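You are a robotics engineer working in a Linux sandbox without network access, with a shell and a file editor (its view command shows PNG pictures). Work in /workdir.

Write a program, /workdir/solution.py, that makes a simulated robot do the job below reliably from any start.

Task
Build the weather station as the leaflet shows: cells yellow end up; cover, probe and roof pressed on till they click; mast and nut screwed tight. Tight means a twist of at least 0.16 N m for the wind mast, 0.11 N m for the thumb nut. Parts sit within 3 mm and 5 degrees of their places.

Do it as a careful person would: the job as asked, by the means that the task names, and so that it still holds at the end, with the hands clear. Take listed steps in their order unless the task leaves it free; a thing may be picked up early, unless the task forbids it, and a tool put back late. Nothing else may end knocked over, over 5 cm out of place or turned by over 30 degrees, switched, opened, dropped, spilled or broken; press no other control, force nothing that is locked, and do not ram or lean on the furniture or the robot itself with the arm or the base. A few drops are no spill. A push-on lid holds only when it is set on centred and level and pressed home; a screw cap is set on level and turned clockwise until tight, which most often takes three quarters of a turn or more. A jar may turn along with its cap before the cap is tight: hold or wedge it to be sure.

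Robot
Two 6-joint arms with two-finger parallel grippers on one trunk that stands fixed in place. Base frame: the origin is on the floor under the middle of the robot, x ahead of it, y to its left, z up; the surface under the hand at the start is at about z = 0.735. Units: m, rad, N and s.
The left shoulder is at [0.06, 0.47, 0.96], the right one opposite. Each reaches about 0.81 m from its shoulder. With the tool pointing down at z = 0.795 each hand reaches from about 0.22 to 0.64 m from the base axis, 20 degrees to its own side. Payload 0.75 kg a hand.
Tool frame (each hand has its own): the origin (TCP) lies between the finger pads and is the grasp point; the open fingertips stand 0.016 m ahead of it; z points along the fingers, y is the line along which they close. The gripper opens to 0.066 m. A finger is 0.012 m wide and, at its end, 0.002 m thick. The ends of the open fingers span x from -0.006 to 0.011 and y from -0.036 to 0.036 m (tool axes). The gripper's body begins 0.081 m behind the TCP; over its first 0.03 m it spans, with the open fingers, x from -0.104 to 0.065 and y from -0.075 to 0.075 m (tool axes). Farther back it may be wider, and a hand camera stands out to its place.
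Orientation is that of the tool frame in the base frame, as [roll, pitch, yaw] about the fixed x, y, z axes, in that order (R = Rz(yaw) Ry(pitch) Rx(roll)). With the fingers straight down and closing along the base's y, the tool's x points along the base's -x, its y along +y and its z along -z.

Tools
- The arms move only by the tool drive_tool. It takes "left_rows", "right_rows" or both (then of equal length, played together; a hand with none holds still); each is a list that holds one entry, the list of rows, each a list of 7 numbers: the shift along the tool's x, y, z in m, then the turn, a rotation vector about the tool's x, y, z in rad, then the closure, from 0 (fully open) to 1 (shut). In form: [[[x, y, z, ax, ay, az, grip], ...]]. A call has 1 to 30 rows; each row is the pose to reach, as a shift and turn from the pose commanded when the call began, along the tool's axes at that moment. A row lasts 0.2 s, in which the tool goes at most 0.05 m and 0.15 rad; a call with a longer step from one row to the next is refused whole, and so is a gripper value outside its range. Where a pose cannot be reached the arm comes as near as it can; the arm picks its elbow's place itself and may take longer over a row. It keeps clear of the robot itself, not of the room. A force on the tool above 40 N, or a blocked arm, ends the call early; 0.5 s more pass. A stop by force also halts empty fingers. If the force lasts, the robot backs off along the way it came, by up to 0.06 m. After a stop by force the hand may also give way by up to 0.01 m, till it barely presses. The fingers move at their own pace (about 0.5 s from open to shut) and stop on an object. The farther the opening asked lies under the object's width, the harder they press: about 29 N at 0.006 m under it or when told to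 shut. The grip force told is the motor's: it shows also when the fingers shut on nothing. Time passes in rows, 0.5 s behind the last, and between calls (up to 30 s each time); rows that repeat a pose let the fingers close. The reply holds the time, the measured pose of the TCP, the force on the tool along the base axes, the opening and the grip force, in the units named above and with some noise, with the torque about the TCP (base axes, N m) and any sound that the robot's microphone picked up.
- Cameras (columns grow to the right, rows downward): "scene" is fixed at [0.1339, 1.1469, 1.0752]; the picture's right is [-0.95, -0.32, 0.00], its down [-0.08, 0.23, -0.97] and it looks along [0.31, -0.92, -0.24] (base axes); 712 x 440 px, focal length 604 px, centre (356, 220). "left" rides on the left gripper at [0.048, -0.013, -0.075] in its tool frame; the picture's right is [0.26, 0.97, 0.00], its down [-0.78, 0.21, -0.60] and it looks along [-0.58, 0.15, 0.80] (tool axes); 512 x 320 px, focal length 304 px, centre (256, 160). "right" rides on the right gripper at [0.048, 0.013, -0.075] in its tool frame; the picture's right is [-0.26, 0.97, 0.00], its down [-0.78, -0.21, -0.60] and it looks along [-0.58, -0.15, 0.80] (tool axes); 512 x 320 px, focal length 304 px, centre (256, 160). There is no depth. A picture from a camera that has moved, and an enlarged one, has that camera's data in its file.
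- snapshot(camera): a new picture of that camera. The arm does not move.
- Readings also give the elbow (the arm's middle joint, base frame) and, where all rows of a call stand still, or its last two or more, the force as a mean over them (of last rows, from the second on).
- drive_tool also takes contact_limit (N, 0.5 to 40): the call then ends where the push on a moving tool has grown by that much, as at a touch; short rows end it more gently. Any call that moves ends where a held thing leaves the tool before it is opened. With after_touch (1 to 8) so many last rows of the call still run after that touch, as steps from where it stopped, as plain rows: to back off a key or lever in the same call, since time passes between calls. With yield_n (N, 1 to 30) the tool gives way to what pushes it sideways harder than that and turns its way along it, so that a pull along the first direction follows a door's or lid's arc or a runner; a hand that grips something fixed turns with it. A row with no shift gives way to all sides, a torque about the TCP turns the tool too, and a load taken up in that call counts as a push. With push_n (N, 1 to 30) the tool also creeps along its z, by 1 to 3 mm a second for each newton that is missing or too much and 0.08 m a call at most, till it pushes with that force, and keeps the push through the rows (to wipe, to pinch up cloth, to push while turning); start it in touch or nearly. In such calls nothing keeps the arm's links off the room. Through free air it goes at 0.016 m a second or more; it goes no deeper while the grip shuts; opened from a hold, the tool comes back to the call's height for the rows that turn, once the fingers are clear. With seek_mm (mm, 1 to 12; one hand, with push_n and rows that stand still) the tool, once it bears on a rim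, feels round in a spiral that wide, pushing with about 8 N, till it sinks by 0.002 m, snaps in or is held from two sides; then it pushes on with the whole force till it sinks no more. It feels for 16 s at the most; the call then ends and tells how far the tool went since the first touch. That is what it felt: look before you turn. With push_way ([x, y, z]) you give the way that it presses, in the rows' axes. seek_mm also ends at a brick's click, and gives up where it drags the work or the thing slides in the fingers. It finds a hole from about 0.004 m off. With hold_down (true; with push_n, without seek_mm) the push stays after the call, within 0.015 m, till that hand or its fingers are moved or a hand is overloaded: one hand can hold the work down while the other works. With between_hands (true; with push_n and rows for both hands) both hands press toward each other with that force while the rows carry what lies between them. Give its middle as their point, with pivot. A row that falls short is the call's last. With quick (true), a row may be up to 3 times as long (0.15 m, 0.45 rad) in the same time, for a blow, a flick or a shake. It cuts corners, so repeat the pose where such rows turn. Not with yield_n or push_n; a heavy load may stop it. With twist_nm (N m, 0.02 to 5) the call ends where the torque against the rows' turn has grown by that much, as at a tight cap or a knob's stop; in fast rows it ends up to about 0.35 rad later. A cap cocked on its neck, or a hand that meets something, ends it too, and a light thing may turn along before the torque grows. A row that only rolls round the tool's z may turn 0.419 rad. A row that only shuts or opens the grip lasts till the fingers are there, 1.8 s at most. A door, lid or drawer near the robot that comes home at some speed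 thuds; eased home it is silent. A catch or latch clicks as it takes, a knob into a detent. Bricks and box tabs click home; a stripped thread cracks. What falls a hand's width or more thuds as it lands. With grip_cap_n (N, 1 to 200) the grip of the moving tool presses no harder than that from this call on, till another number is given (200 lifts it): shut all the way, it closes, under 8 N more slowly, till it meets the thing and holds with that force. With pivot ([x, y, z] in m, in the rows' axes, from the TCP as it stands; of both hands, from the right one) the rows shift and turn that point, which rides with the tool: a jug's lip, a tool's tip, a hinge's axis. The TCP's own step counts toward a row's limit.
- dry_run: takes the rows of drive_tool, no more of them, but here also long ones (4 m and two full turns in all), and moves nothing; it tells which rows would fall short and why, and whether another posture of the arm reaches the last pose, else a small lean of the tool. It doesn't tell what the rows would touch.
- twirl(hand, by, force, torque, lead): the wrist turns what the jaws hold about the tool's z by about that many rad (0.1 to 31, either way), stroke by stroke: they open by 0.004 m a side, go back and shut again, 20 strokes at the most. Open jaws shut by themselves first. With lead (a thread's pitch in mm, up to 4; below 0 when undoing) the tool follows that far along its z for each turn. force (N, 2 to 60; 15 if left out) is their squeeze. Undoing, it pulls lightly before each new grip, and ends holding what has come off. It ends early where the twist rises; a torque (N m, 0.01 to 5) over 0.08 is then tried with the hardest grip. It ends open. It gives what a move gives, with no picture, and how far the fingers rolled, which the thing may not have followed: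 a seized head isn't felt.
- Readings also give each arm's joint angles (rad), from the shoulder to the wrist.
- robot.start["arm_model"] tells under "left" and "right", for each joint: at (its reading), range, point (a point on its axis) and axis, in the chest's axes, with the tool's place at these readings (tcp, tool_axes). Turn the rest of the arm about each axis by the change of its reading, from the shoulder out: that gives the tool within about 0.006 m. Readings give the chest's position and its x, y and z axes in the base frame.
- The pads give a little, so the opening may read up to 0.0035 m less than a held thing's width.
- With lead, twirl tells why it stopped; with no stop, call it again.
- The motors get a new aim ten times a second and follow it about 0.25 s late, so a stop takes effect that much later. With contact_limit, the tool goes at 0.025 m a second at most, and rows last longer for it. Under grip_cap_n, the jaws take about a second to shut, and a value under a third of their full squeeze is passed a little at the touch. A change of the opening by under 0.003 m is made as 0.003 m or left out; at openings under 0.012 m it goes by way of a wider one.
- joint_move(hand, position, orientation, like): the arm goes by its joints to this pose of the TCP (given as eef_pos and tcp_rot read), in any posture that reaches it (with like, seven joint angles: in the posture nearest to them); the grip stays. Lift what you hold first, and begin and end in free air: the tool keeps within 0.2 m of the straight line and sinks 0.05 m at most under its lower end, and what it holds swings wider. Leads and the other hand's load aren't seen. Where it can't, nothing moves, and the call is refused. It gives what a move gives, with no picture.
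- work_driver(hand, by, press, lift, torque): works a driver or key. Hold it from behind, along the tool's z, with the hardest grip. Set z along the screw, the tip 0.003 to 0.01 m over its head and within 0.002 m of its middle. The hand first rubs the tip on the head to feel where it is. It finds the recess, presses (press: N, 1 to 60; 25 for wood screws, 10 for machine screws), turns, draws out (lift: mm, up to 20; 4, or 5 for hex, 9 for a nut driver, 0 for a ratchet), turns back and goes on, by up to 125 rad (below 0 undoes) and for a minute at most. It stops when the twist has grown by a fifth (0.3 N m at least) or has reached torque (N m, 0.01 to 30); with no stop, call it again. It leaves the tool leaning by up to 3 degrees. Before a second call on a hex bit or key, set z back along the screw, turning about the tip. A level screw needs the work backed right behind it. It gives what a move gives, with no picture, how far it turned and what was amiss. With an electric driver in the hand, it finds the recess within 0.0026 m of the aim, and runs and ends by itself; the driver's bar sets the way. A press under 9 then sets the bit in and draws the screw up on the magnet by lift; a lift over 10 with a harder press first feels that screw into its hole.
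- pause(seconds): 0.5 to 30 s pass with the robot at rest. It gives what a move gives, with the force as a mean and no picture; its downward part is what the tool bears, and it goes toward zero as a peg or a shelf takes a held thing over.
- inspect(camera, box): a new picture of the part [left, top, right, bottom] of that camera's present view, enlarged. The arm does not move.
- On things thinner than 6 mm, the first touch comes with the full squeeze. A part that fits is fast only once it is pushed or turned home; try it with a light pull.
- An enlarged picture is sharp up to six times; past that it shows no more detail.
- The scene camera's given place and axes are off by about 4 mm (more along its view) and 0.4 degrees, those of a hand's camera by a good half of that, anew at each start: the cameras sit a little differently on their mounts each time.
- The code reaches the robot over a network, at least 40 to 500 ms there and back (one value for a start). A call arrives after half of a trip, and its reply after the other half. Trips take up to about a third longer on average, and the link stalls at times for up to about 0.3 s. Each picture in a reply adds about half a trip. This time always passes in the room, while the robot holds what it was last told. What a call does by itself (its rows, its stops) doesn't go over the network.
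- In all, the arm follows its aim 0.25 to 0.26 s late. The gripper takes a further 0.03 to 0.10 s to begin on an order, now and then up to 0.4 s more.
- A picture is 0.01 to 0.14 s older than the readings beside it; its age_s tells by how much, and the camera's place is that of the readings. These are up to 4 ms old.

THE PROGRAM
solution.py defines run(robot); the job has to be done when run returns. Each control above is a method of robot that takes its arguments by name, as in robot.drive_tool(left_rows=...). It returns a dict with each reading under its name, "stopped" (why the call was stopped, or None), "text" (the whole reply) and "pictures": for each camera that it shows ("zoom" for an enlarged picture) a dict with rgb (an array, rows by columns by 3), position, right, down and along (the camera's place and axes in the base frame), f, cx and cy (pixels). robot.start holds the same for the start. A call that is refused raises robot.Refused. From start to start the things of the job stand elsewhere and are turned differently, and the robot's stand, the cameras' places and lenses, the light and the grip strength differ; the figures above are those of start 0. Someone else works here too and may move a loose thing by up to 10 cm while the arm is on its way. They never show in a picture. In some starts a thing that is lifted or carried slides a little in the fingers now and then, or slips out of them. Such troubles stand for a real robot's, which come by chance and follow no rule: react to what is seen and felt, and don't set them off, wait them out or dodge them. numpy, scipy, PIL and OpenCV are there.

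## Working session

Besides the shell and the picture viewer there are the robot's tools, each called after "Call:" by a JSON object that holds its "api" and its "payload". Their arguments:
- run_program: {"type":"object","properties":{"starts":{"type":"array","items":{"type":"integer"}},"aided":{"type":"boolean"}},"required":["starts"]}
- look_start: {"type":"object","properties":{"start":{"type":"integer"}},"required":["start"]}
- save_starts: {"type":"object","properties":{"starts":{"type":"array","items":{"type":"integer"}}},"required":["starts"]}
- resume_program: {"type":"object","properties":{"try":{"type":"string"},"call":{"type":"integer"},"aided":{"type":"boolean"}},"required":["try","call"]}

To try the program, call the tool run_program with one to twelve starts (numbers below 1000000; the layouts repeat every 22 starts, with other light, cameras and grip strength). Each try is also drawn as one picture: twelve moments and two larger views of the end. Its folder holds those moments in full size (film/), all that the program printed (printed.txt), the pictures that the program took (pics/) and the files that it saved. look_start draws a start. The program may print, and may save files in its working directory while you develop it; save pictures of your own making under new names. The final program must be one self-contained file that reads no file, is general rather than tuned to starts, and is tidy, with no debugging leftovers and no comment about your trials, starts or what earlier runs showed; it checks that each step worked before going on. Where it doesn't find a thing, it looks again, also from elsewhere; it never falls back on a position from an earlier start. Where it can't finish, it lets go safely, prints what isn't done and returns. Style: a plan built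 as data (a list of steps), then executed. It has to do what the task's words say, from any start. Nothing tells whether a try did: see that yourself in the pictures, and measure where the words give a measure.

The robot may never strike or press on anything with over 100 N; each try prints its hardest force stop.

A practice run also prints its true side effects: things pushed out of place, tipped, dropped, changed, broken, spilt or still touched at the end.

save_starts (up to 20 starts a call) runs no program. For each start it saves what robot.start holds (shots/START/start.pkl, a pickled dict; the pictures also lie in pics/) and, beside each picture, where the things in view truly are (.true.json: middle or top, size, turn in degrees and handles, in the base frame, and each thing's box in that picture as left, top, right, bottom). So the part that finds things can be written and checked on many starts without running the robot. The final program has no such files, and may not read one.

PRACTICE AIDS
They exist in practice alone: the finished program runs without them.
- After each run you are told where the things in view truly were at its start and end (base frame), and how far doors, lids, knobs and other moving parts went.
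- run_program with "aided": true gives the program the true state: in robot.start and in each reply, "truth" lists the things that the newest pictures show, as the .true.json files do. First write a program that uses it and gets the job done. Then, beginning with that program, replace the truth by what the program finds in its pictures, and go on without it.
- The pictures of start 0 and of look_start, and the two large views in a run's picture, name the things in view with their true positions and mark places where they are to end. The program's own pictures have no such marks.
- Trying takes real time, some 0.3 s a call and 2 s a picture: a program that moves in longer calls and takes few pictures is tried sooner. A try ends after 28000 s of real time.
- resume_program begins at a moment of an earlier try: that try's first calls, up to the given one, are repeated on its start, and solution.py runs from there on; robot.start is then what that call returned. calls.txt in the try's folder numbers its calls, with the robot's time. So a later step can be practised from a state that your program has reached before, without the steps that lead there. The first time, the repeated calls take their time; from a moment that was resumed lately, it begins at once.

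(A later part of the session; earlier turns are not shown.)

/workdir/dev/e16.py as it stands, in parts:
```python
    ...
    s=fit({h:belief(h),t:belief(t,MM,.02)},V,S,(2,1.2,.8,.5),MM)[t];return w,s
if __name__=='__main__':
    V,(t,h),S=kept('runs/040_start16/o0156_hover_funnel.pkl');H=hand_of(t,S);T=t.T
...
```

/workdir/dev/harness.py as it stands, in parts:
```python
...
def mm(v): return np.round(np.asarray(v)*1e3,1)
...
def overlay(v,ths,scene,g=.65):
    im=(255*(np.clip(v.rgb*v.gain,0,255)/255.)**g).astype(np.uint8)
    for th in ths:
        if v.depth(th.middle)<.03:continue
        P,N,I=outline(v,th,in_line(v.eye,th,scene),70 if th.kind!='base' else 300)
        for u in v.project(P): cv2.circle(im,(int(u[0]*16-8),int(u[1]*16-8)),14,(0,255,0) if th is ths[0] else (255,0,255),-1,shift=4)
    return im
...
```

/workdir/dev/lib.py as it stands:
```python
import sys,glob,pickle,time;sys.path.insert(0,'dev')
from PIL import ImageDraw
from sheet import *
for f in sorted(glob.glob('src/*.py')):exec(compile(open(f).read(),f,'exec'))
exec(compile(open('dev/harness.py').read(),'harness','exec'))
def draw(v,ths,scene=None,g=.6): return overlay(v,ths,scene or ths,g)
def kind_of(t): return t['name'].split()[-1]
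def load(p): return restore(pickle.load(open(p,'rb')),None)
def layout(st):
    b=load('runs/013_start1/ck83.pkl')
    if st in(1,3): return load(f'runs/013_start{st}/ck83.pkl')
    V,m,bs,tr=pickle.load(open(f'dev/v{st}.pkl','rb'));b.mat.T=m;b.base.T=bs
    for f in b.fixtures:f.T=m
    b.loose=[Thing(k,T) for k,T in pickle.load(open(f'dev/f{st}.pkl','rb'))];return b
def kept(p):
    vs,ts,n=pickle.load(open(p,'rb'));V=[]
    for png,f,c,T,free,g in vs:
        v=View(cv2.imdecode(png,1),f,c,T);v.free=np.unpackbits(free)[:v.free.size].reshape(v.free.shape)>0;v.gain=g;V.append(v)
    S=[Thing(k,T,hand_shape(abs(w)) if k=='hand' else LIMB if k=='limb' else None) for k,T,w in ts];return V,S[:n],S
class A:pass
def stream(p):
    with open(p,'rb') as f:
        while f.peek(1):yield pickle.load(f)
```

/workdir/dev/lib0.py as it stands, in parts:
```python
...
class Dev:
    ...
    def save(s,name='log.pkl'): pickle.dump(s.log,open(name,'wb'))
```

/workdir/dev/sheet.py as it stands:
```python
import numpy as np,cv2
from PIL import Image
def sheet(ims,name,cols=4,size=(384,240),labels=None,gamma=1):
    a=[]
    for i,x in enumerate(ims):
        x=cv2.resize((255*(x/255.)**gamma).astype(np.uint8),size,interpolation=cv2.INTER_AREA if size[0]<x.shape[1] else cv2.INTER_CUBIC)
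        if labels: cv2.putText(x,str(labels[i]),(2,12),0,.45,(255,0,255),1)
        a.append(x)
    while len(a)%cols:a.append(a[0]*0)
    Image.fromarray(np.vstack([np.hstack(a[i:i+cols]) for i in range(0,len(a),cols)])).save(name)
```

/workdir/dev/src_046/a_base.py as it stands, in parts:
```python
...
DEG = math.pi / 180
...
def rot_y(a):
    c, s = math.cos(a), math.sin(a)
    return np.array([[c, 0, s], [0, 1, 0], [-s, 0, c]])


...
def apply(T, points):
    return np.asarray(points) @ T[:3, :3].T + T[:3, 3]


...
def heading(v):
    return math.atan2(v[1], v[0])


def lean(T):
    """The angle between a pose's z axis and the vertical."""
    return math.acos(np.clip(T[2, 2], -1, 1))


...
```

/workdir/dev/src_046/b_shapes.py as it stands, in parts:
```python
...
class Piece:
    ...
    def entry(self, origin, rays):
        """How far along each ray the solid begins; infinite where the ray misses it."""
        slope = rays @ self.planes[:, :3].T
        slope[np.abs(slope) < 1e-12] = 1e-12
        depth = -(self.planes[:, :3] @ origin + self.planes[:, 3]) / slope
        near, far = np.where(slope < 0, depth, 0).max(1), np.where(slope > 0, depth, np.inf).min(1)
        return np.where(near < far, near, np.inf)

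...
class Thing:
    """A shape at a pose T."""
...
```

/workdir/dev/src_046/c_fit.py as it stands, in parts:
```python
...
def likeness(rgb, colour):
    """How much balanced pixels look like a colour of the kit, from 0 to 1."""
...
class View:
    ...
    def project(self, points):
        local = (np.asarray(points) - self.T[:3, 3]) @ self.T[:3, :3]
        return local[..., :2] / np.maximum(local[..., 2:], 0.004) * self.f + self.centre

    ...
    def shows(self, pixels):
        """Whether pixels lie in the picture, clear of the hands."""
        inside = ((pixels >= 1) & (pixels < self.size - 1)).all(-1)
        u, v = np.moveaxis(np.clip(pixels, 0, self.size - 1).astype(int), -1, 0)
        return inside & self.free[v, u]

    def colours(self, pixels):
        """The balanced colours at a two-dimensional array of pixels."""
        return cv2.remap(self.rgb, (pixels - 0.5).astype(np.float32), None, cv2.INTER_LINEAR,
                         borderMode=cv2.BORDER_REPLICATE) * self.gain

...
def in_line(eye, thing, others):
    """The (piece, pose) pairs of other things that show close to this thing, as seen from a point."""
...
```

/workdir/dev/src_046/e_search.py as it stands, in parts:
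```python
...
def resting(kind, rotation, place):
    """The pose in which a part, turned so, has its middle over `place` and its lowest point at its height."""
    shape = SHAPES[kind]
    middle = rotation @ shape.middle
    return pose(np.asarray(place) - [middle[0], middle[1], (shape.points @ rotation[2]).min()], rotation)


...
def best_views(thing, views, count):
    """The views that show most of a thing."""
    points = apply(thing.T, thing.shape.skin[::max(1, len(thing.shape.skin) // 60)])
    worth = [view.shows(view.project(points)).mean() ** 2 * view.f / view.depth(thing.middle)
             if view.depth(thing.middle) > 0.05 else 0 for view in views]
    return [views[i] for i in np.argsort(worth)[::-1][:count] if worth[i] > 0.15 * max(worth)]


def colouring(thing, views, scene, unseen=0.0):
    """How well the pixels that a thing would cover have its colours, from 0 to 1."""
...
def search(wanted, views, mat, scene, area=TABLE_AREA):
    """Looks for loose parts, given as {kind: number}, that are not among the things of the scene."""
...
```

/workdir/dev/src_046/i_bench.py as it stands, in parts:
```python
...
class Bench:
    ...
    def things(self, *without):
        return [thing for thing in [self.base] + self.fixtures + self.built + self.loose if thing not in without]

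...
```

```bash
cd /workdir; cat > /tmp/st.py <<'EOF'
import glob,re,numpy as np
for f in sorted(glob.glob('runs/04[346]_*/log.txt')):
    out=[]
    for l in open(f):
        if l.startswith('wind'): out.append('| '+l.split(' left')[0].split(' right')[0][5:]+':')
        m=re.search(r'STROKE \d+ FIRM a=(\S+) (\S+) miss \[.*?\] end \[(.*?)\] (\S+)',l)
        if m: e=np.array(m[3].split(),float);out.append(f'{m[2]}/{np.hypot(*e[:2]):.0f}')
    print(f[5:-8],' '.join(out))
EOF
python3 /tmp/st.py
```

```text
043_start48 | mast: 0.20/2 0.17/0 | mast collar: 0.35/2 0.43/2 | nut: 0.24/2 0.31/2
043_start49 | mast: 0.24/3 0.24/2 | mast collar: 0.27/2 0.22/2 | nut: 0.29/2 0.26/3
043_start52 | mast: 0.20/0 | mast collar: 0.35/2 0.21/1 | nut: 0.26/1 0.27/1
043_start53 
043_start56 
043_start57 | mast: 0.30/0 0.23/3 | mast collar: 0.30/0 0.27/0 | nut: 0.44/1 0.39/1
043_start58 | mast: 0.24/2 0.22/2 | mast collar: 0.36/3 0.41/1 | nut: 0.39/1 0.40/2
043_start59 | mast: 0.16/1 0.12/1 | mast collar: 0.24/0 0.32/0 | nut: 0.20/1 0.17/1
043_start60 | mast: 0.24/1 0.20/1 | mast collar: 0.34/2 0.31/2 | nut: 0.34/1 0.29/2
043_start61 | mast: 0.18/3 0.29/3 | mast collar: 0.32/2 0.31/1
043_start62 
043_start63 | mast: 0.28/1 0.20/1 | mast collar: 0.43/1 0.52/1 | nut: 0.17/1 0.17/1
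044_start66 | mast: 0.19/0 0.23/1 | mast collar: 0.41/1 0.46/1 0.32/1 0.33/1 | nut: 0.44/2 0.41/2
044_start67 | mast: 0.22/2 0.24/2 | mast collar: 0.31/0 0.36/1 | nut: 0.30/0 0.24/1
044_start68 | mast: 0.24/1 0.34/1 | mast collar: 0.37/0 0.34/2 | nut: 0.17/1 0.37/3
044_start69 | mast: 0.22/1 0.13/2 | mast collar: 0.20/2 0.27/2 0.25/2 0.23/2 0.23/2 | nut: 0.30/0 0.30/0
044_start72 | mast: 0.15/2 0.17/1 | mast collar: 0.31/0 0.34/1 | nut: 0.19/8 0.62/18
044_start73 | mast: 0.15/3 0.17/4 | mast collar: 0.37/1 0.38/1 | nut: 0.15/1 0.36/4
044_start75 | mast: 0.20/2 0.32/4 | mast collar: 0.20/1 0.21/0 | nut: 0.36/3 0.38/1
044_start78 | mast: 0.17/0 0.16/1 | mast collar: 0.26/1 0.24/1 | nut: 0.22/2 0.25/1
044_start81 | mast: 0.22/3 0.28/3 | mast collar: 0.28/0 0.34/0 | nut: 0.27/2 0.20/3
044_start82 | mast: 0.21/1 0.16/2 | mast collar: 0.28/0 0.27/1 | nut: 0.21/3 0.24/2
044_start83 | mast: 0.14/2 0.24/3 0.28/3 | mast collar: 0.38/1 0.32/1 | nut: 0.19/2 0.24/1
044_start84 | mast: 0.25/1 0.18/1 | mast collar: 0.30/1 0.28/0 | nut: 0.21/1 0.22/1
046_start100 | mast: 0.16/2 0.17/2 | mast collar: 0.40/2 0.38/2 0.37/1 0.33/2 | nut: 0.20/1 0.20/2
046_start105 | mast: 0.20/2 0.19/3 | mast collar: 0.43/0 0.42/0 0.43/1 0.44/1 | nut: 0.20/2 0.21/7
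046_start106 | mast: 0.23/1 0.27/1 | mast collar: 0.29/1 0.37/2 0.31/1 0.37/2 | nut: 0.33/1 0.34/2
046_start70 | mast: 0.14/1 0.15/0 | mast collar: 0.40/3 0.36/2 0.39/2 | nut: 0.21/1 0.31/2
046_start71 | mast: 0.21/1 0.23/1 | mast collar: 0.28/2 0.29/1 0.31/2 | nut: 0.22/2 0.22/2
046_start74 | mast: 0.21/1 0.12/2 | mast collar: 0.23/1 0.22/2 0.26/2 0.28/1 0.25/2 | nut: 0.36/1 0.35/1
046_start76 | mast: 0.17/1 0.18/2 | mast collar: 0.25/1 0.28/1 | mast: 0.18/1 0.13/2 | mast collar: 0.22/0 0.32/0 0.21/0 | nut: 0.41/1 0.32/1
046_start77 | mast: 0.17/2 0.15/2 0.18/1 | mast collar: 0.29/0 0.30/0 0.26/0 0.27/0 0.27/1 0.33/0 0.28/0 0.24/1 | nut: 0.20/2 0.28/1
046_start79 | mast: 0.19/2 0.23/1 | mast collar: 0.34/0 0.32/0 0.28/1 | nut: 0.34/4 0.45/25
046_start80 
046_start85 | mast: 0.31/2 0.28/3 | mast collar: 0.37/0 0.39/1 0.39/1 0.39/0 | nut: 0.31/2 0.31/2
046_start97 | mast: 0.23/5 0.19/5 | mast collar: 0.30/2 0.36/2 0.32/1 0.37/2 | nut: 0.42/2 0.31/5
```

```bash
cd /workdir; export OMP_NUM_THREADS=1 OPENBLAS_NUM_THREADS=1; ls runs/046_start80/*.pkl | grep -E "ck|survey"; cat > dev/e29.py <<'EOF'
exec(open('dev/lib.py').read())
b=load('runs/046_start80/ck433.pkl');V,_,_=kept('runs/046_start80/survey433.pkl')
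_rate=rate
def rate(t,views,mat,scene):
    T0=t.T;m0=t.middle;c0=colouring(t,best_views(t,views,7),scene);r=_rate(t,views,mat,scene)
    print(t.kind,mm(m0),f'lean {lean(T0)/DEG:.0f} yaw {heading(T0[:3,2])/DEG:.0f} col {c0:.2f} ->',mm(t.middle),f'lean {lean(t.T)/DEG:.0f} col {colouring(t,best_views(t,views,7),scene):.2f} r {r:.2f}');return r
F=search(collections.Counter(cell=1),V,b.mat,b.things())
print(F)
t=Thing('cell',resting('cell',rot_y(90*DEG),(0.361,0.191,.735)));ims=[]
for v in best_views(t,V,7):
    im=overlay(v,[],b.things());u=v.project(t.middle).astype(int);u=np.clip(u,50,v.size-50)
    ims.append(cv2.resize(im[u[1]-50:u[1]+50,u[0]-50:u[0]+50],(250,250),interpolation=cv2.INTER_CUBIC))
Image.fromarray(np.hstack(ims)).save('pics/a.png')
EOF
python3 dev/e29.py
```

```text
runs/046_start80/ck1038.pkl
runs/046_start80/ck1151.pkl
runs/046_start80/ck1271.pkl
runs/046_start80/ck172.pkl
runs/046_start80/ck218.pkl
runs/046_start80/ck433.pkl
runs/046_start80/ck546.pkl
runs/046_start80/ck735.pkl
runs/046_start80/ck846.pkl
runs/046_start80/survey1038.pkl
runs/046_start80/survey1151.pkl
runs/046_start80/survey1271.pkl
runs/046_start80/survey172.pkl
runs/046_start80/survey347.pkl
runs/046_start80/survey433.pkl
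runs/046_start80/survey546.pkl
runs/046_start80/survey649.pkl
runs/046_start80/survey735.pkl
runs/046_start80/survey846.pkl
runs/046_start80/survey953.pkl
cell [344.  192.  759.4] lean 180 yaw -90 col 0.05 -> [344.  192.  759.4] lean 180 col 0.05 r 0.00
cell [332.  180.  742.6] lean 90 yaw 45 col 0.02 -> [332.  180.  742.6] lean 90 col 0.02 r 0.00
cell [356.  204.  742.6] lean 90 yaw -135 col 0.13 -> [356.  204.  742.6] lean 90 col 0.13 r 0.00
cell [665.  261.  768.4] lean 180 yaw -90 col 0.16 -> [665.  261.  768.4] lean 180 col 0.16 r 0.00
cell [668.  249.  768.4] lean 0 yaw 0 col 0.04 -> [668.  249.  768.4] lean 0 col 0.04 r 0.00
cell [344.  192.  759.4] lean 180 yaw -90 col 0.05 -> [344.  192.  759.4] lean 180 col 0.05 r 0.00
cell [332.  180.  742.6] lean 90 yaw 45 col 0.02 -> [332.  180.  742.6] lean 90 col 0.02 r 0.00
cell [356.  204.  742.6] lean 90 yaw -135 col 0.13 -> [356.  204.  742.6] lean 90 col 0.13 r 0.00
cell [665.  261.  768.4] lean 180 yaw -90 col 0.16 -> [665.  261.  768.4] lean 180 col 0.16 r 0.00
cell [668.  249.  768.4] lean 0 yaw 0 col 0.04 -> [668.  249.  768.4] lean 0 col 0.04 r 0.00
cell [344.  192.  759.4] lean 180 yaw -90 col 0.05 -> [344.  192.  759.4] lean 180 col 0.05 r 0.00
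cell [332.  180.  742.6] lean 90 yaw 45 col 0.02 -> [332.  180.  742.6] lean 90 col 0.02 r 0.00
cell [356.  204.  742.6] lean 90 yaw -135 col 0.13 -> [356.  204.  742.6] lean 90 col 0.13 r 0.00
cell [665.  261.  768.4] lean 180 yaw -90 col 0.16 -> [665.  261.  768.4] lean 180 col 0.16 r 0.00
cell [668.  249.  768.4] lean 0 yaw 0 col 0.04 -> [668.  249.  768.4] lean 0 col 0.04 r 0.00
[]
```

View /workdir/pics/a.png

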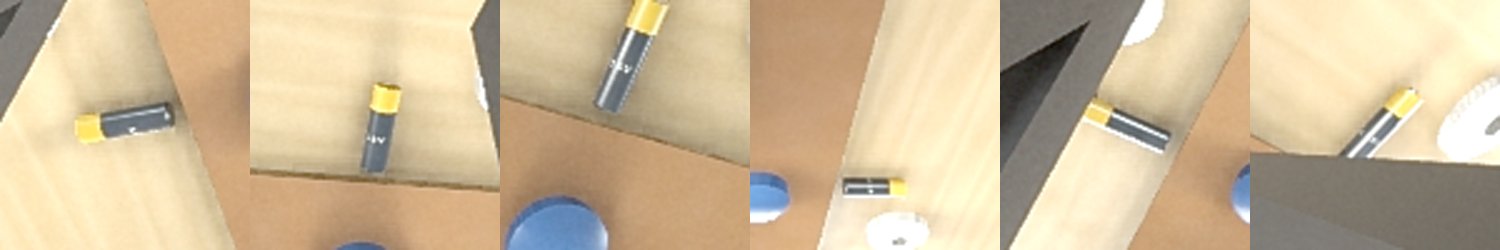

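```bash
cd /workdir; export OMP_NUM_THREADS=1 OPENBLAS_NUM_THREADS=1; cat > dev/e30.py <<'EOF'
exec(open('dev/lib.py').read())
import os
def pix(thing,views,scene):
    out=collections.defaultdict(list)
    for view in views:
        eye,around=view.eye,in_line(view.eye,thing,scene)
        corners=view.project(apply(thing.T,thing.shape.points))
        pixels=np.dstack(np.meshgrid(*np.linspace(corners.min(0),corners.max(0),22).T)).reshape(-1,2);pixels=pixels[view.shows(pixels)]
        if not len(pixels):continue
        pieces,rays=[(p,thing.T) for p in thing.shape.solids]+around,view.rays(pixels)
        e=np.array([p.entry((eye-T[:3,3])@T[:3,:3],rays@T[:3,:3]) for p,T in pieces])
        front,rgb=np.where(np.isfinite(e.min(0)),e.argmin(0),-1),view.colours(pixels[None])[0]
        for k,p in enumerate(thing.shape.solids): out[p.colour].extend(rgb[front==k])
    return {c:np.array(v) for c,v in out.items() if len(v)>8}
def show(t,V,S):
    s=''
    for c,rgb in pix(t,best_views(t,V,7),S).items():
        if c=='steel':continue
        L=np.log(rgb+6.);s+=f' {c} like {likeness(rgb,c).mean():.2f} light {np.percentile(rgb.mean(1),[25,50,75]).round()} warm {np.percentile(L[:,0]-L[:,2],[25,50,75]).round(2)}'
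    print('  ',t.kind,f'{lean(t.T)/DEG:.0f}',s)
if __name__=='__main__':
  for run in sorted(glob.glob('runs/04[46]_*')):
    ps=[p for p in sorted(glob.glob(run+'/survey*.pkl'),key=lambda p:int(p.split('survey')[-1][:-4])) if os.path.exists(p.replace('survey','ck'))]
    if not ps:continue
    b=load(ps[0].replace('survey','ck'));V,_,_=kept(ps[0]);print(ps[0],V[0].gain,V[-1].gain)
    for t in b.loose:
        if t.kind in sys.argv[1:]:show(t,V,b.things())
    if run.endswith('046_start80'):show(Thing('cell',resting('cell',rot_y(-90*DEG),(0.361,0.191,.735))),V,b.things())
EOF
python3 dev/e30.py cell rotor funnel mast | cut -c1-170
```

```text
runs/044_start66/survey476.pkl [0.83 0.86 0.91] [0.86 0.89 0.93]
   mast 0  black like 0.73 light [32. 38. 44.] warm [0.14 0.2  0.39]
   funnel 1  black like 0.82 light [24. 31. 48.] warm [0.03 0.08 0.2 ]
   rotor 1  black like 0.65 light [35. 44. 53.] warm [0.08 0.2  0.37]
runs/044_start67/survey1001.pkl [0.88 0.89 0.9 ] [0.73 0.78 0.83]
runs/044_start75/survey191.pkl [0.96 0.99 1.02] [0.89 0.93 0.94]
   mast 0  black like 0.73 light [32. 36. 45.] warm [0.14 0.22 0.36]
   funnel 1  black like 0.87 light [21. 27. 37.] warm [0.01 0.03 0.21]
   rotor 1  black like 0.70 light [30. 41. 52.] warm [0.05 0.17 0.34]
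   cell 1  black like 0.57 light [38. 45. 53.] warm [0.21 0.36 0.52] yellow like 0.79 light [118. 130. 140.] warm [0.87 1.04 1.23]
   cell 1  black like 0.33 light [49. 69. 94.] warm [0.26 0.37 0.46] yellow like 0.70 light [131. 142. 149.] warm [0.74 0.92 1.09]
runs/044_start78/survey455.pkl [1.11 1.14 1.15] [1.03 1.06 1.02]
   mast 0  black like 0.75 light [31. 40. 47.] warm [0.14 0.19 0.32]
   funnel 0  black like 0.86 light [18. 24. 39.] warm [0.01 0.06 0.18]
   rotor 0  black like 0.66 light [31. 43. 53.] warm [0.06 0.17 0.34]
runs/044_start81/survey1073.pkl [0.97 1.04 1.05] [0.82 0.85 0.83]
runs/044_start82/survey437.pkl [1.05 1.09 1.13] [1.02 1.03 1.05]
   mast 1  black like 0.66 light [37. 44. 55.] warm [0.13 0.24 0.36]
   funnel 2  black like 0.83 light [20. 27. 42.] warm [-0.03  0.03  0.2 ]
   rotor 0  black like 0.61 light [36. 46. 59.] warm [0.08 0.21 0.37]
runs/044_start83/survey1116.pkl [1.01 0.96 0.94] [0.92 0.9  0.9 ]
runs/046_start100/survey431.pkl [0.86 0.89 0.89] [0.99 1.06 1.07]
   mast 1  black like 0.68 light [37. 43. 52.] warm [0.15 0.27 0.41]
   funnel 3  black like 0.85 light [20. 26. 36.] warm [0.03 0.08 0.25]
   rotor 1  black like 0.64 light [37. 47. 54.] warm [0.08 0.21 0.39]
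runs/046_start70/survey193.pkl [1.13 1.14 1.11] [0.84 0.87 0.86]
   mast 0  black like 0.71 light [32. 40. 53.] warm [0.11 0.19 0.33]
   funnel 1  black like 0.86 light [19. 26. 41.] warm [-0.02  0.03  0.13]
   rotor 1  black like 0.60 light [31. 43. 56.] warm [0.09 0.22 0.41]
   cell 1  black like 0.61 light [34. 40. 53.] warm [0.1  0.26 0.5 ] yellow like 0.82 light [116. 131. 142.] warm [0.88 1.05 1.26]
   cell 1  black like 0.52 light [41. 47. 61.] warm [0.1  0.31 0.51] yellow like 0.82 light [132. 142. 152.] warm [0.88 1.06 1.22]
runs/046_start71/survey548.pkl [1.18 1.22 1.19] [1.19 1.22 1.22]
   mast 0  black like 0.68 light [31. 40. 54.] warm [0.11 0.21 0.32]
   rotor 0  black like 0.51 light [34. 52. 66.] warm [0.05 0.18 0.4 ]
   funnel 7  black like 0.63 light [13. 35. 60.] warm [0.04 0.11 0.3 ]
runs/046_start74/survey191.pkl [0.82 0.81 0.79] [0.82 0.83 0.85]
   mast 0  black like 0.76 light [29. 35. 44.] warm [0.13 0.2  0.32]
   funnel 1  black like 0.83 light [20. 28. 40.] warm [0.03 0.07 0.22]
   rotor 6  black like 0.61 light [36. 46. 59.] warm [0.1  0.23 0.37]
   cell 1  black like 0.58 light [36. 41. 50.] warm [0.19 0.34 0.55] yellow like 0.79 light [111. 126. 138.] warm [0.87 1.04 1.26]
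   cell 0  black like 0.46 light [40. 49. 63.] warm [0.2  0.41 0.6 ] yellow like 0.77 light [128. 140. 150.] warm [0.83 0.99 1.16]
runs/046_start77/survey529.pkl [1.18 1.23 1.32] [1.06 1.09 1.13]
   mast 0  black like 0.77 light [30. 35. 43.] warm [0.14 0.2  0.33]
   rotor 0  black like 0.73 light [27. 39. 48.] warm [0.05 0.16 0.34]
   funnel 60  black like 0.71 light [33. 45. 59.] warm [0.02 0.05 0.14]
runs/046_start80/survey172.pkl [1.13 1.2  1.27] [1.25 1.27 1.29]
   mast 0  black like 0.68 light [30. 41. 55.] warm [0.13 0.2  0.31]
   funnel 1  black like 0.79 light [17. 24. 48.] warm [0.03 0.06 0.14]
   rotor 0  black like 0.59 light [33. 48. 62.] warm [0.05 0.17 0.34]
   cell 1  black like 0.54 light [39. 44. 53.] warm [0.17 0.32 0.56] yellow like 0.85 light [135. 151. 171.] warm [0.88 1.09 1.39]
   cell 90  black like 0.12 light [ 79. 104. 151.] warm [-0.09 -0.01  0.2 ] yellow like 0.62 light [163. 186. 210.] warm [0.67 0.82 1.  ]
runs/046_start97/survey192.pkl [1.02 0.99 0.95] [0.89 0.88 0.87]
   mast 0  black like 0.75 light [28. 36. 45.] warm [0.13 0.2  0.3 ]
   funnel 1  black like 0.86 light [21. 27. 37.] warm [0.04 0.08 0.19]
   rotor 0  black like 0.68 light [29. 42. 55.] warm [0.07 0.15 0.29]
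   cell 2  black like 0.56 light [40. 47. 57.] warm [0.19 0.34 0.49] yellow like 0.76 light [135. 148. 163.] warm [0.81 1.03 1.24]
   cell 1  black like 0.17 light [ 68.  88. 112.] warm [0.32 0.41 0.49] yellow like 0.64 light [155. 166. 179.] warm [0.7  0.85 1.03]
```

```bash
cd /workdir; grep -h "^stock" runs/04[346]_*/log.txt | sed 's/np.float64//g' | sort | uniq -c | sort -k5 | cut -c1-150; echo; grep -H "^examine" runs/046_*/log.txt | python3 -c "
import sys,re,collections,numpy as np
d=collections.defaultdict(list)
for l in sys.stdin:
    m=re.search(r'examine (\w+) \[(.*?)\]',l);d[m[1]].append(max(map(float,m[2].split())))
for k,v in d.items():print(k,sorted(v)[:8])
"; for w in measure check; do grep -h "^$w" runs/04[46]_*/log.txt | python3 -c "
import sys,re,collections,numpy as np
d=collections.defaultdict(list)
for l in sys.stdin:
    m=re.search(r'check (\w+) (\S+)',l) or re.search(r'(measure) \(.*?\) (\S+)',l);d[m[1]].append(float(m[2]))
for k,v in d.items():print(k,len(v),sorted(v)[:14])
"; done
```

```text
      1 stock 15 {'cell': 1} [('cell', (0.44))]
      3 stock 14 {'cell': 1} []
      7 stock 0 {'nut': 1} []
      1 stock 16 {} [('cell', (0.36)), ('cell', (0.21))]
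      1 stock 16 {} [('cell', (0.4)), ('cell', (0.24))]
      1 stock 16 {} [('cell', (0.4))]
      1 stock 16 {} [('cell', (0.41)), ('cell', (0.4))]
      2 stock 16 {} [('cell', (0.41))]
      1 stock 16 {} [('cell', (0.42))]
      1 stock 16 {} [('cell', (0.43)), ('cell', (0.24))]
      1 stock 16 {} [('cell', (0.43)), ('cell', (0.41))]
      1 stock 16 {} [('cell', (0.44)), ('cell', (0.25))]
      1 stock 16 {} [('cell', (0.44)), ('cell', (0.39))]
      2 stock 16 {} [('cell', (0.44)), ('cell', (0.4))]
      1 stock 16 {} [('cell', (0.44))]
      2 stock 16 {} [('cell', (0.45)), ('cell', (0.34))]
      1 stock 16 {} [('cell', (0.45)), ('cell', (0.39))]
      1 stock 16 {} [('cell', (0.45)), ('cell', (0.42))]
      1 stock 16 {} [('cell', (0.45)), ('cell', (0.44))]
      1 stock 16 {} [('cell', (0.45)), ('nut', (0.44)), ('cell', (0.39))]
      3 stock 16 {} [('cell', (0.45))]
      1 stock 16 {} [('cell', (0.46)), ('cell', (0.29))]
      1 stock 16 {} [('cell', (0.46))]
      1 stock 16 {} [('cell', (0.47)), ('cell', (0.36))]
      1 stock 16 {} [('cell', (0.47)), ('cell', (0.39))]
      1 stock 16 {} [('cell', (0.47)), ('cell', (0.47))]
      2 stock 16 {} [('cell', (0.48)), ('cell', (0.39))]
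      1 stock 16 {} [('cell', (0.48)), ('cell', (0.43))]
      3 stock 16 {} [('cell', (0.48))]
      1 stock 16 {} [('cell', (0.49)), ('cell', (0.39))]
      1 stock 16 {} [('cell', (0.49)), ('cell', (0.45))]
      1 stock 16 {} [('cell', (0.49))]
      1 stock 16 {} [('cell', (0.5)), ('vane', (0.5)), ('cell', (0.48))]
      1 stock 14 {} [('cover', (0.35))]
      1 stock 16 {} [('funnel', (0.46)), ('cell', (0.32))]
      1 stock 16 {} [('funnel', (0.49)), ('cell', (0.48)), ('rotor', (0.47)), ('cell', (0.43))]
      1 stock 14 {} [('mast', 0.44)]
      1 stock 16 {} [('mast', 0.45), ('cell', (0.46)), ('cell', (0.37))]
      1 stock 14 {} [('mast', 0.45), ('rotor', (0.5)), ('vane', (0.31))]
      1 stock 14 {} [('mast', 0.46)]
      1 stock 3 {} [('nut', (0.41))]
      1 stock 16 {} [('nut', (0.44)), ('cell', (0.43)), ('rotor', (0.43)), ('cell', (0.42))]
      1 stock 6 {} [('nut', (0.44)), ('vane', (0.4))]
      1 stock 6 {} [('nut', (0.44))]
      1 stock 6 {} [('nut', (0.45))]
      2 stock 6 {} [('nut', (0.46))]
      1 stock 16 {} [('nut', (0.47)), ('cell', (0.39)), ('cell', (0.37))]
      1 stock 6 {} [('nut', (0.48))]
      1 stock 16 {} [('nut', (0.49)), ('cell', (0.43)), ('cell', (0.37))]
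      1 stock 6 {} [('nut', (0.49))]
      1 stock 14 {} [('rotor', (0.49))]
      1 stock 9 {} [('rotor', (0.5)), ('funnel', (0.47))]
      1 stock 7 {} [('vane', (0.21))]
      2 stock 14 {} [('vane', (0.34))]
      3 stock 2 {} [('vane', (0.34))]
      1 stock 2 {} [('vane', (0.36))]
      1 stock 14 {} [('vane', (0.38))]
      2 stock 2 {} [('vane', (0.38))]
      1 stock 14 {} [('vane', (0.39))]
      1 stock 2 {} [('vane', (0.4))]
      1 stock 14 {} [('vane', (0.43))]
      1 stock 2 {} [('vane', (0.43))]
      1 stock 2 {} [('vane', (0.44))]
      1 stock 2 {} [('vane', (0.45))]
      1 stock 14 {} [('vane', 0.3)]
      1 stock 2 {} [('vane', 0.43)]
      1 stock 1 {} []
      1 stock 3 {} []
      1 stock 7 {} []
      1 stock 8 {} []
      3 stock 12 {} []
      3 stock 2 {} []
      6 stock 10 {} []
      6 stock 14 {} []
      8 stock 16 {} []
      9 stock 6 {} []

cover [0.81, 0.82, 0.83, 0.84, 0.85, 0.86, 0.87, 0.88]
probe [0.83, 0.83, 0.87, 0.9, 0.92, 0.93, 0.95, 0.95]
cell [0.59, 0.63, 0.65, 0.66, 0.67, 0.69, 0.71, 0.71]
louvre [0.0, 0.0, 0.0, 0.74, 0.75, 0.76, 0.77, 0.77]
roof [0.84, 0.86, 0.89, 0.89, 0.91, 0.91, 0.91, 0.91]
tube [0.83, 0.87, 0.89, 0.9, 0.91, 0.91, 0.91, 0.92]
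funnel [0.42, 0.45, 0.48, 0.59, 0.63, 0.71, 0.72, 0.76]
mast [0.59, 0.7, 0.72, 0.74, 0.76, 0.78, 0.79, 0.79]
rotor [0.5, 0.69, 0.69, 0.71, 0.71, 0.76, 0.76, 0.78]
ring [0.55, 0.58, 0.6, 0.6, 0.61, 0.61, 0.62, 0.62]
vane [0.01, 0.61, 0.69, 0.72, 0.73, 0.75, 0.75, 0.77]
nut [0.84, 0.88, 0.89, 0.9, 0.92, 0.92, 0.92, 0.94]
measure 390 [0.14, 0.23, 0.23, 0.28, 0.31, 0.31, 0.32, 0.32, 0.34, 0.35, 0.35, 0.36, 0.36, 0.38]
cell 72 [0.03, 0.08, 0.08, 0.1, 0.11, 0.16, 0.16, 0.18, 0.19, 0.19, 0.2, 0.2, 0.2, 0.2]
cover 27 [0.73, 0.74, 0.78, 0.78, 0.78, 0.79, 0.81, 0.81, 0.81, 0.82, 0.83, 0.84, 0.85, 0.85]
probe 44 [0.78, 0.79, 0.81, 0.81, 0.81, 0.81, 0.83, 0.85, 0.85, 0.85, 0.86, 0.86, 0.87, 0.87]
louvre 92 [0.66, 0.69, 0.73, 0.73, 0.74, 0.74, 0.75, 0.76, 0.76, 0.77, 0.77, 0.77, 0.77, 0.78]
roof 35 [0.67, 0.69, 0.69, 0.7, 0.71, 0.74, 0.77, 0.79, 0.8, 0.81, 0.82, 0.83, 0.83, 0.83]
tube 23 [0.73, 0.79, 0.79, 0.8, 0.8, 0.83, 0.85, 0.86, 0.87, 0.87, 0.88, 0.89, 0.91, 0.91]
funnel 27 [0.64, 0.64, 0.67, 0.69, 0.7, 0.72, 0.72, 0.73, 0.73, 0.74, 0.74, 0.77, 0.78, 0.79]
mast 71 [0.55, 0.57, 0.6, 0.6, 0.61, 0.65, 0.67, 0.68, 0.68, 0.68, 0.7, 0.72, 0.72, 0.73]
rotor 23 [0.45, 0.51, 0.52, 0.61, 0.62, 0.64, 0.65, 0.7, 0.71, 0.73, 0.73, 0.74, 0.74, 0.75]
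ring 23 [0.63, 0.64, 0.65, 0.65, 0.66, 0.66, 0.66, 0.66, 0.67, 0.67, 0.68, 0.68, 0.69, 0.69]
vane 23 [0.42, 0.59, 0.61, 0.62, 0.63, 0.65, 0.65, 0.68, 0.69, 0.69, 0.69, 0.7, 0.72, 0.73]
nut 45 [0.66, 0.72, 0.78, 0.79, 0.8, 0.81, 0.81, 0.82, 0.83, 0.83, 0.84, 0.85, 0.85, 0.86]
```

```bash
cd /workdir; for s in 76 77 74; do echo "== $s"; awk '/^wind/{printf "\n%s %s %s tilt %s sweep %s %s: ", $2,$3,$4,$5,$6,$7} /STROKE/{ for(i=1;i<=NF;i++) if($i ~ /^a=/){printf "%s ", $(i+1)} }' runs/046_start$s/log.txt; echo; done; grep -A32 "^wind mast collar" runs/046_start76/log.txt | grep -v swoop | cut -c1-150 | head -40; grep -l "'vane', np.float64(0.21" runs/04*/log.txt;  grep -n "'vane', np.float64(0.3" runs/04[46]*/log.txt | cut -c1-120
```

```text
== 76

mast left 40.00 tilt 51.00 sweep -51.00 [0.: 0.02 0.03 0.03 0.01 0.04 0.02 0.01 0.00 -0.07 0.02 -0.23 0.00 0.05 0.17 0.18 
mast collar left tilt 61.00 sweep 9.00 -9.00: 0.19 0.17 0.25 0.18 0.03 0.14 0.14 0.07 0.02 0.05 0.13 0.12 0.14 0.14 0.16 0.00 0.19 0.15 0.14 0.09 0.18 0.18 -0.01 0.18 0.18 0.00 0.08 0.06 0.17 0.28 
mast left 40.00 tilt 54.00 sweep -54.00 [0.: 0.04 0.18 0.13 
mast collar left tilt 66.00 sweep 12.00 -12.00: 0.22 0.32 0.21 
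nut left 44.00 tilt 51.00 sweep -51.00 [: -0.03 0.03 -0.01 0.01 0.05 0.00 0.04 0.05 0.03 0.05 0.03 -0.01 0.05 0.02 0.04 0.05 0.05 0.05 -0.01 0.05 0.41 0.32 
== 77

mast left 44.00 tilt 33.00 sweep -33.00 [0.: 0.01 0.00 0.03 0.02 -0.03 -0.01 0.05 -0.01 0.05 0.06 0.06 0.00 -0.01 0.03 0.07 -0.01 0.02 0.00 0.00 0.02 0.04 0.17 -0.01 0.08 0.15 0.18 
mast collar left tilt 66.00 sweep 3.00 -6.00: 0.29 0.30 0.26 0.27 0.27 0.33 0.28 0.24 
nut left 51.00 tilt 36.00 sweep -36.00 [: 0.01 0.00 0.03 0.01 0.00 -0.03 -0.02 0.03 -0.02 -0.02 0.02 0.00 0.04 0.04 0.03 0.04 0.02 0.02 -0.02 0.01 -0.01 0.04 0.01 0.04 0.01 0.00 0.01 0.01 0.01 0.20 0.28 
== 74

mast left 40.00 tilt 48.00 sweep -48.00 [-0.: 0.02 0.02 0.04 -0.03 0.01 0.01 0.04 0.03 0.01 0.06 0.04 0.03 0.02 0.04 0.21 0.09 0.09 0.09 0.10 0.12 0.09 
mast collar left tilt 61.00 sweep 9.00 -9.00: 0.23 -0.04 0.11 0.05 0.11 0.19 0.07 0.10 0.10 -0.01 0.03 0.06 0.07 0.22 0.03 0.06 0.26 0.16 -0.27 0.05 0.17 0.19 0.19 0.20 0.16 0.28 0.15 0.25 
nut left 44.00 tilt 51.00 sweep -51.00 [-0.: 0.00 0.00 0.01 0.00 0.00 -0.03 -0.01 0.02 0.00 0.03 -0.03 0.00 0.01 0.03 -0.03 0.02 -0.01 0.02 0.04 -0.03 0.36 0.35 
wind mast collar left 61.00 9.00 -9.00 [0. 0. 0.]
pre (0.8936170212765957, 42) 0.78 [-0.5  1.7  0.2]mm [0.1 0.  0. ]deg
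  sight (0.972972972972973, 36) 0.94 [-0.6  0.3 -0.1]
  idle [ 1.1 -1.8  0.4] 0.31 [2.1 0.2 1.3]
  sight (1.0, 38) 0.97 [-0.5 -0.2  0.1]
  idle [ 0.8 -1.  -0.4] 0.31 [ 0.3 -1.4 -0.6]
  sight (0.9210526315789473, 35) 0.90 [ 0.  -0.1  0. ]
  idle [-0.1 -1.5  0.8] 0.34 [1.2 1.4 1. ]
  sight (1.0, 39) 0.97 [0.3 0.1 0. ]
  STROKE 1  a=-18 0.19 miss [ 0.7 -0.6 -1.3] end [ 0.1 -0.1 -0.4] 26.40 at [-1.9 -1.3  0.2]
  sight (0.95, 38) 0.92 [ 0.2  0.2 -0.1]
  STROKE 2  a=-18 0.17 miss [-1.  -0.2  1.1] end [-0.1 -0.2 -0.1] 26.40 at [-2.1 -1.1  0.2]
  sight (1.0, 38) 0.97 [-0.2 -0.2 -0. ]
  STROKE 3 FIRM a=-18 0.25 miss [-0.6  0.7 -0.6] end [ 1.1 -0.4  0.1] 26.40 at [-1.9 -1.3  0.2]
  sight (0.9736842105263158, 37) 0.95 [-0.3  0.5  0. ]
  STROKE 4  a=-18 0.18 miss [ 0.9 -0.7 -1.1] end [-0.2  0.1  0.1] 26.40 at [-2.4 -1.6  0.2]
  sight (0.918918918918919, 34) 0.89 [ 0.  -0.3 -0.1]
  STROKE 5  a=-18 0.03 miss [-0.1 -0.2 -0.4] end [ 0.8 -0.1 -0.1] 26.40 at [-2.1 -1.6  0.1]
  sight (0.9473684210526315, 36) 0.92 [-0.3  0.4  0. ]
  STROKE 6  a=-18 0.14 miss [ 0.5 -1.1  0.2] end [ 0.2 -0.2 -0.2] 26.40 at [-2.5 -2.   0.1]
  sight (0.925, 37) 0.90 [-0.6 -0.5  0.1]
  STROKE 7  a=-18 0.14 miss [-0.   1.8  1.5] end [ 0.2 -0.2  0.3] 26.40 at [-2.  -2.5  0.2]
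  sight (0.8421052631578947, 32) 0.82 [-0.3  1.5  0. ]
  STROKE 8  a=-18 0.07 miss [ 0.6 -2.2 -1.2] end [ 1.  -0.2 -0.1] 26.40 at [-3.5 -2.8  0.3]
  sight (0.9, 36) 0.87 [-0.2 -0.9 -0. ]
  STROKE 9  a=-18 0.02 miss [0.4 0.2 1. ] end [ 1.2 -0.4 -0.4] 26.40 at [-2.6 -3.   0.3]
  sight (0.9230769230769231, 36) 0.90 [-0.7 -0.  -0.2]
--
wind mast collar left 66.00 12.00 -12.00 [ 0. -0.  0.]
pre (0.7959183673469388, 39) 0.67 [-0.3  0.1  0.2]mm [-0.2  0.   0. ]deg
  sight (0.9473684210526315, 36) 0.91 [-1.1  0.5  0. ]
  idle [ 0.1 -2.7  0.3] 0.29 [1.6 1.6 1. ]
  sight (0.8947368421052632, 34) 0.84 [-0.8 -0.3 -0.1]
  idle [ 2.1  0.2 -0.9] 0.29 [ 1.8 -0.2  0.1]
  sight (0.8421052631578947, 32) 0.82 [-0.7 -0.6 -0.2]
  idle [-0.8 -0.5 -0.3] 0.32 [0.6 0.7 1.7]
  sight (0.8205128205128205, 32) 0.80 [0.3 0.4 0.2]
  STROKE 1 FIRM a=-23 0.22 miss [ 0.9 -1.1 -0.5] end [ 0.1  0.4 -0. ] 26.40 at [ 0.1 -2.6  0.1]
  sight (0.7948717948717948, 31) 0.78 [ 0.1 -0.  -0.1]
  STROKE 2 FIRM a=-23 0.32 miss [-1.5 -0.4  0. ] end [ 0.1  0.1 -0.3] 26.40 at [ 0.1 -2.5  0. ]
runs/043_start48/log.txt
```

```bash
cd /workdir; ls runs/046_start76 | grep -v "^o[0-9]\|^ck"; sed -n '900,903p' runs/046_start76/calls.txt | cut -c1-400; cat dev/t_undo.py; for s in runs/045_*; do echo $s; grep -vE "swoop|  low|trials|sight" $s/log.txt | cut -c1-170 | tail -n +12 | grep -n -iE "true|undo|grip|wind" | head -60; done | head -150
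```

```text
calls.txt
film
film.png
log.txt
motion.pkl
pics
printed.txt
solution.py
900 2282.8 s snapshot
901 2284.2 s drive_tool
902 2285.9 s drive_tool
903 2287.3 s drive_tool
def yaws():
    tr=PX.last.get('truth') or []
    return {t['name'].split()[-1]:(t['yaw'],t['centre'][2]) for t in tr if t['name'].split()[-1] in('mast','nut')}
_sight=Builder.sight
def _s(self,arm): _sight(self,arm);say('  YAW',yaws(),'grip',PX.last.get(arm.name+'_grip_force'))
Builder.sight=_s
_shut=Builder.shut_on
def _sh(self,t,arm): _shut(self,t,arm);say('  gripforce',PX.last.get(arm.name+'_grip_force'))
Builder.shut_on=_sh
def roll_test(b,thing,spot,ways):
    arm=b.arms[0];site=Site(thing,b.rooms(thing),spot=spot,rise=.005)
    st=[s for s in site.styles if s.tilt==0 and s.roll==0 and s.along is None][0]
    if spot=='mast': st=Style(0,0,18,88,None)
    hand=pose(thing.T[:3,3],rot_z(heading(thing.T[:3,3]-arm.shoulder)))@st.grip
    hold=Hold(0,arm,st,inv(thing.T)@hand,np.array([0,0,-.03 if spot=='nut' else -.1]))
    b.placed=thing;b.reach(thing,hold)
    def rolls(way,n):
        out=[]
        for k in range(n):
            T=arm.aim@pose(rotation=rot_z(way*.03));arm.play([T,T]);out.append(arm.torque[2])
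        return np.array(out)
    for way in(1,-1,-1,1): say('IDLE',way,rolls(way,5))
    for way in ways:
        b.shut_on(thing,arm);arm.look();y0=yaws();r=rolls(way,14);arm.look();say('ROLL',thing.kind,'cw' if way>0 else 'ccw',r,y0,yaws())
        arm.open_to(st.opening);rolls(-way*4.667,3)
    arm.let_go()
def run(robot):
    b=begin(robot)
    try:
        b.make_room=lambda:False
        steps=[PLAN[11]]+[PLAN[15]]*(START>=44)
        for step in steps: say('#### step',step.part);assert b.carry_out(step)
        b.withdraw(step);mast=b.built[0];b.placed=mast
        hold=best_hold(Site(mast,{b.arms[0]:b.rooms(mast)[b.arms[0]]},spot='mast collar',rise=.005));arm=hold.arm
        d=(arm.shoulder-mast.T[:3,3])*[1,1,0];d=unit(d)*(norm(d)-.52)
        b.reach(mast,hold);b.shut_on(mast,arm);arm.drag(shifted(arm.hand,d),.004);b.move_station(shifted(b.base.T,d));arm.let_go();b.withdraw(step)
        b.find_station(b.survey());b.loose=[];b.placed=b.built[-1];b.check(step);checkpoint(b,'dragged')
        roll_test(b,b.placed,b.placed.kind,(-1,-1,1,1,1,-1))
        b.withdraw(step)
    except Exception: say(traceback.format_exc());print(traceback.format_exc()[-300:])
runs/045_start0
1:aligned True [ 0.6 -0.2 13.6]
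2:lowered True False [0.1 0.5 5.2]
5:wind mast left 20.00 75.00 -75.00 [-0.   0.   5.7]
7:  YAW {'mast': (-36.0, 0.861), 'nut': (40.0, 0.752)} grip None
9:  YAW {'mast': (-36.0, 0.861), 'nut': (40.0, 0.752)} grip None
11:  YAW {'mast': (-36.0, 0.861), 'nut': (40.0, 0.752)} grip None
13:  YAW {'mast': (-36.0, 0.861), 'nut': (40.0, 0.752)} grip None
14:  gripforce 28.30
16:  YAW {'mast': (174.0, 0.861), 'nut': (40.0, 0.752)} grip None
17:  gripforce 29.00
19:  YAW {'mast': (25.0, 0.86), 'nut': (40.0, 0.752)} grip None
20:  gripforce 29.20
22:  YAW {'mast': (-124.0, 0.86), 'nut': (40.0, 0.752)} grip None
23:  gripforce 29.00
25:  YAW {'mast': (86.0, 0.859), 'nut': (40.0, 0.752)} grip None
26:  gripforce 28.50
28:  YAW {'mast': (-62.0, 0.859), 'nut': (40.0, 0.752)} grip None
29:  gripforce 28.80
31:  YAW {'mast': (149.0, 0.858), 'nut': (40.0, 0.752)} grip None
32:  gripforce 29.20
34:  YAW {'mast': (-1.0, 0.858), 'nut': (40.0, 0.752)} grip None
35:  gripforce 28.70
37:  YAW {'mast': (-148.0, 0.857), 'nut': (40.0, 0.752)} grip None
38:  gripforce 28.90
40:  YAW {'mast': (62.0, 0.857), 'nut': (40.0, 0.752)} grip None
41:  gripforce 29.00
43:  YAW {'mast': (-6.0, 0.856), 'nut': (40.0, 0.752)} grip None
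44:  gripforce 29.10
48:wind mast collar left 51.00 18.00 -18.00 [0. 0. 0.]
50:  YAW {'mast': (-6.0, 0.856), 'nut': (40.0, 0.752)} grip None
52:  YAW {'mast': (-6.0, 0.856), 'nut': (40.0, 0.752)} grip None
54:  YAW {'mast': (-6.0, 0.856), 'nut': (40.0, 0.752)} grip None
56:  YAW {'mast': (-6.0, 0.856), 'nut': (40.0, 0.752)} grip None
57:  gripforce 29.40
59:  YAW {'mast': (-17.0, 0.856), 'nut': (40.0, 0.752)} grip None
60:  gripforce 28.40
62:  YAW {'mast': (-18.0, 0.856), 'nut': (40.0, 0.752)} grip None
63:  gripforce 28.90
65:  YAW {'mast': (-18.0, 0.856), 'nut': (40.0, 0.752)} grip None
66:  gripforce 29.20
68:  YAW {'mast': (-18.0, 0.856), 'nut': (40.0, 0.752)} grip None
69:  gripforce 29.00
71:  YAW {'mast': (-18.0, 0.856), 'nut': (40.0, 0.752)} grip None
72:  gripforce 28.70
74:  YAW {'mast': (-18.0, 0.856), 'nut': (40.0, 0.752)} grip None
75:  gripforce 29.00
77:  YAW {'mast': (-18.0, 0.856), 'nut': (40.0, 0.752)} grip None
78:  gripforce 29.10
80:  YAW {'mast': (-18.0, 0.856), 'nut': (40.0, 0.752)} grip None
81:  gripforce 29.00
83:  YAW {'mast': (-18.0, 0.856), 'nut': (40.0, 0.752)} grip None
84:  gripforce 28.40
89:  gripforce 28.70
102:  gripforce 28.90
104:  gripforce 29.00
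106:  gripforce 29.50
108:  gripforce 29.90
110:  gripforce 29.10
112:  gripforce 29.20
runs/045_start1
1:aligned True [-0.3  0.5 13. ]
5:aligned True [ 0.1  0.7 12.2]
6:lowered True False [-0.1  0.2  5.6]
9:wind mast left 35.00 63.00 -63.00 [0.  0.  4.4]
11:  YAW {'mast': (-132.0, 0.861), 'nut': (-176.0, 0.743)} grip None
13:  YAW {'mast': (-132.0, 0.861), 'nut': (-176.0, 0.743)} grip None
15:  YAW {'mast': (-132.0, 0.861), 'nut': (-176.0, 0.743)} grip None
17:  YAW {'mast': (-132.0, 0.861), 'nut': (-176.0, 0.743)} grip None
18:  gripforce 25.30
20:  YAW {'mast': (103.0, 0.861), 'nut': (-176.0, 0.743)} grip None
21:  gripforce 25.10
23:  YAW {'mast': (-23.0, 0.86), 'nut': (-176.0, 0.743)} grip None
24:  gripforce 24.90
26:  YAW {'mast': (-149.0, 0.86), 'nut': (-176.0, 0.743)} grip None
27:  gripforce 25.40
29:  YAW {'mast': (86.0, 0.859), 'nut': (-176.0, 0.743)} grip None
30:  gripforce 25.40
32:  YAW {'mast': (-41.0, 0.859), 'nut': (-176.0, 0.743)} grip None
33:  gripforce 25.00
35:  YAW {'mast': (-165.0, 0.859), 'nut': (-176.0, 0.743)} grip None
36:  gripforce 24.90
38:  YAW {'mast': (69.0, 0.858), 'nut': (-176.0, 0.743)} grip None
39:  gripforce 25.00
41:  YAW {'mast': (-57.0, 0.858), 'nut': (-176.0, 0.743)} grip None
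42:  gripforce 25.20
44:  YAW {'mast': (178.0, 0.857), 'nut': (-176.0, 0.743)} grip None
45:  gripforce 25.60
47:  YAW {'mast': (51.0, 0.857), 'nut': (-176.0, 0.743)} grip None
48:  gripforce 25.60
50:  YAW {'mast': (-74.0, 0.856), 'nut': (-176.0, 0.743)} grip None
51:  gripforce 25.60
53:  YAW {'mast': (-106.0, 0.856), 'nut': (-176.0, 0.743)} grip None
54:  gripforce 25.10
58:wind mast collar left 51.00 24.00 -24.00 [0. 0. 0.]
60:  YAW {'mast': (-107.0, 0.856), 'nut': (-176.0, 0.743)} grip None
62:  YAW {'mast': (-107.0, 0.856), 'nut': (-176.0, 0.743)} grip None
64:  YAW {'mast': (-107.0, 0.856), 'nut': (-176.0, 0.743)} grip None
66:  YAW {'mast': (-107.0, 0.856), 'nut': (-176.0, 0.743)} grip None
67:  gripforce 24.60
69:  YAW {'mast': (-112.0, 0.856), 'nut': (-176.0, 0.743)} grip None
70:  gripforce 25.00
75:  gripforce 25.40
87:  gripforce 25.00
89:  gripforce 25.50
91:  gripforce 24.70
93:  gripforce 25.20
95:  gripforce 25.30
97:  gripforce 25.60
runs/045_start2
1:aligned True [-0.8  0.  13.3]
2:lowered True False [-1.1  0.1  6. ]
5:wind mast left 28.00 63.00 -63.00 [-0.   0.   5.5]
7:  YAW {'mast': (-133.0, 0.861), 'nut': (70.0, 0.752)} grip None
9:  YAW {'mast': (-133.0, 0.861), 'nut': (70.0, 0.752)} grip None
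11:  YAW {'mast': (-133.0, 0.861), 'nut': (70.0, 0.752)} grip None
13:  YAW {'mast': (-133.0, 0.861), 'nut': (70.0, 0.752)} grip None
14:  gripforce 25.90
16:  YAW {'mast': (102.0, 0.861), 'nut': (70.0, 0.752)} grip None
17:  gripforce 25.90
19:  YAW {'mast': (-24.0, 0.86), 'nut': (70.0, 0.752)} grip None
20:  gripforce 26.00
22:  YAW {'mast': (-150.0, 0.86), 'nut': (70.0, 0.752)} grip None
23:  gripforce 26.20
25:  YAW {'mast': (85.0, 0.86), 'nut': (70.0, 0.752)} grip None
26:  gripforce 26.10
28:  YAW {'mast': (-41.0, 0.859), 'nut': (70.0, 0.752)} grip None
29:  gripforce 26.00
31:  YAW {'mast': (-166.0, 0.859), 'nut': (70.0, 0.752)} grip None
32:  gripforce 25.70
34:  YAW {'mast': (68.0, 0.858), 'nut': (70.0, 0.752)} grip None
35:  gripforce 25.80
37:  YAW {'mast': (-57.0, 0.858), 'nut': (70.0, 0.752)} grip None
38:  gripforce 26.20
40:  YAW {'mast': (178.0, 0.857), 'nut': (70.0, 0.752)} grip None
41:  gripforce 25.90
43:  YAW {'mast': (52.0, 0.857), 'nut': (70.0, 0.752)} grip None
44:  gripforce 26.00
46:  YAW {'mast': (-73.0, 0.856), 'nut': (70.0, 0.752)} grip None
47:  gripforce 26.10
49:  YAW {'mast': (-121.0, 0.856), 'nut': (70.0, 0.752)} grip None
50:  gripforce 26.40
52:  YAW {'mast': (-121.0, 0.856), 'nut': (70.0, 0.752)} grip None
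53:  gripforce 25.90
55:  YAW {'mast': (-121.0, 0.856), 'nut': (70.0, 0.752)} grip None
56:  gripforce 25.70
58:  YAW {'mast': (-121.0, 0.856), 'nut': (70.0, 0.752)} grip None
59:  gripforce 25.70
63:wind mast collar left 51.00 12.00 -12.00 [0. 0. 0.]
65:  YAW {'mast': (-122.0, 0.856), 'nut': (70.0, 0.752)} grip None
```

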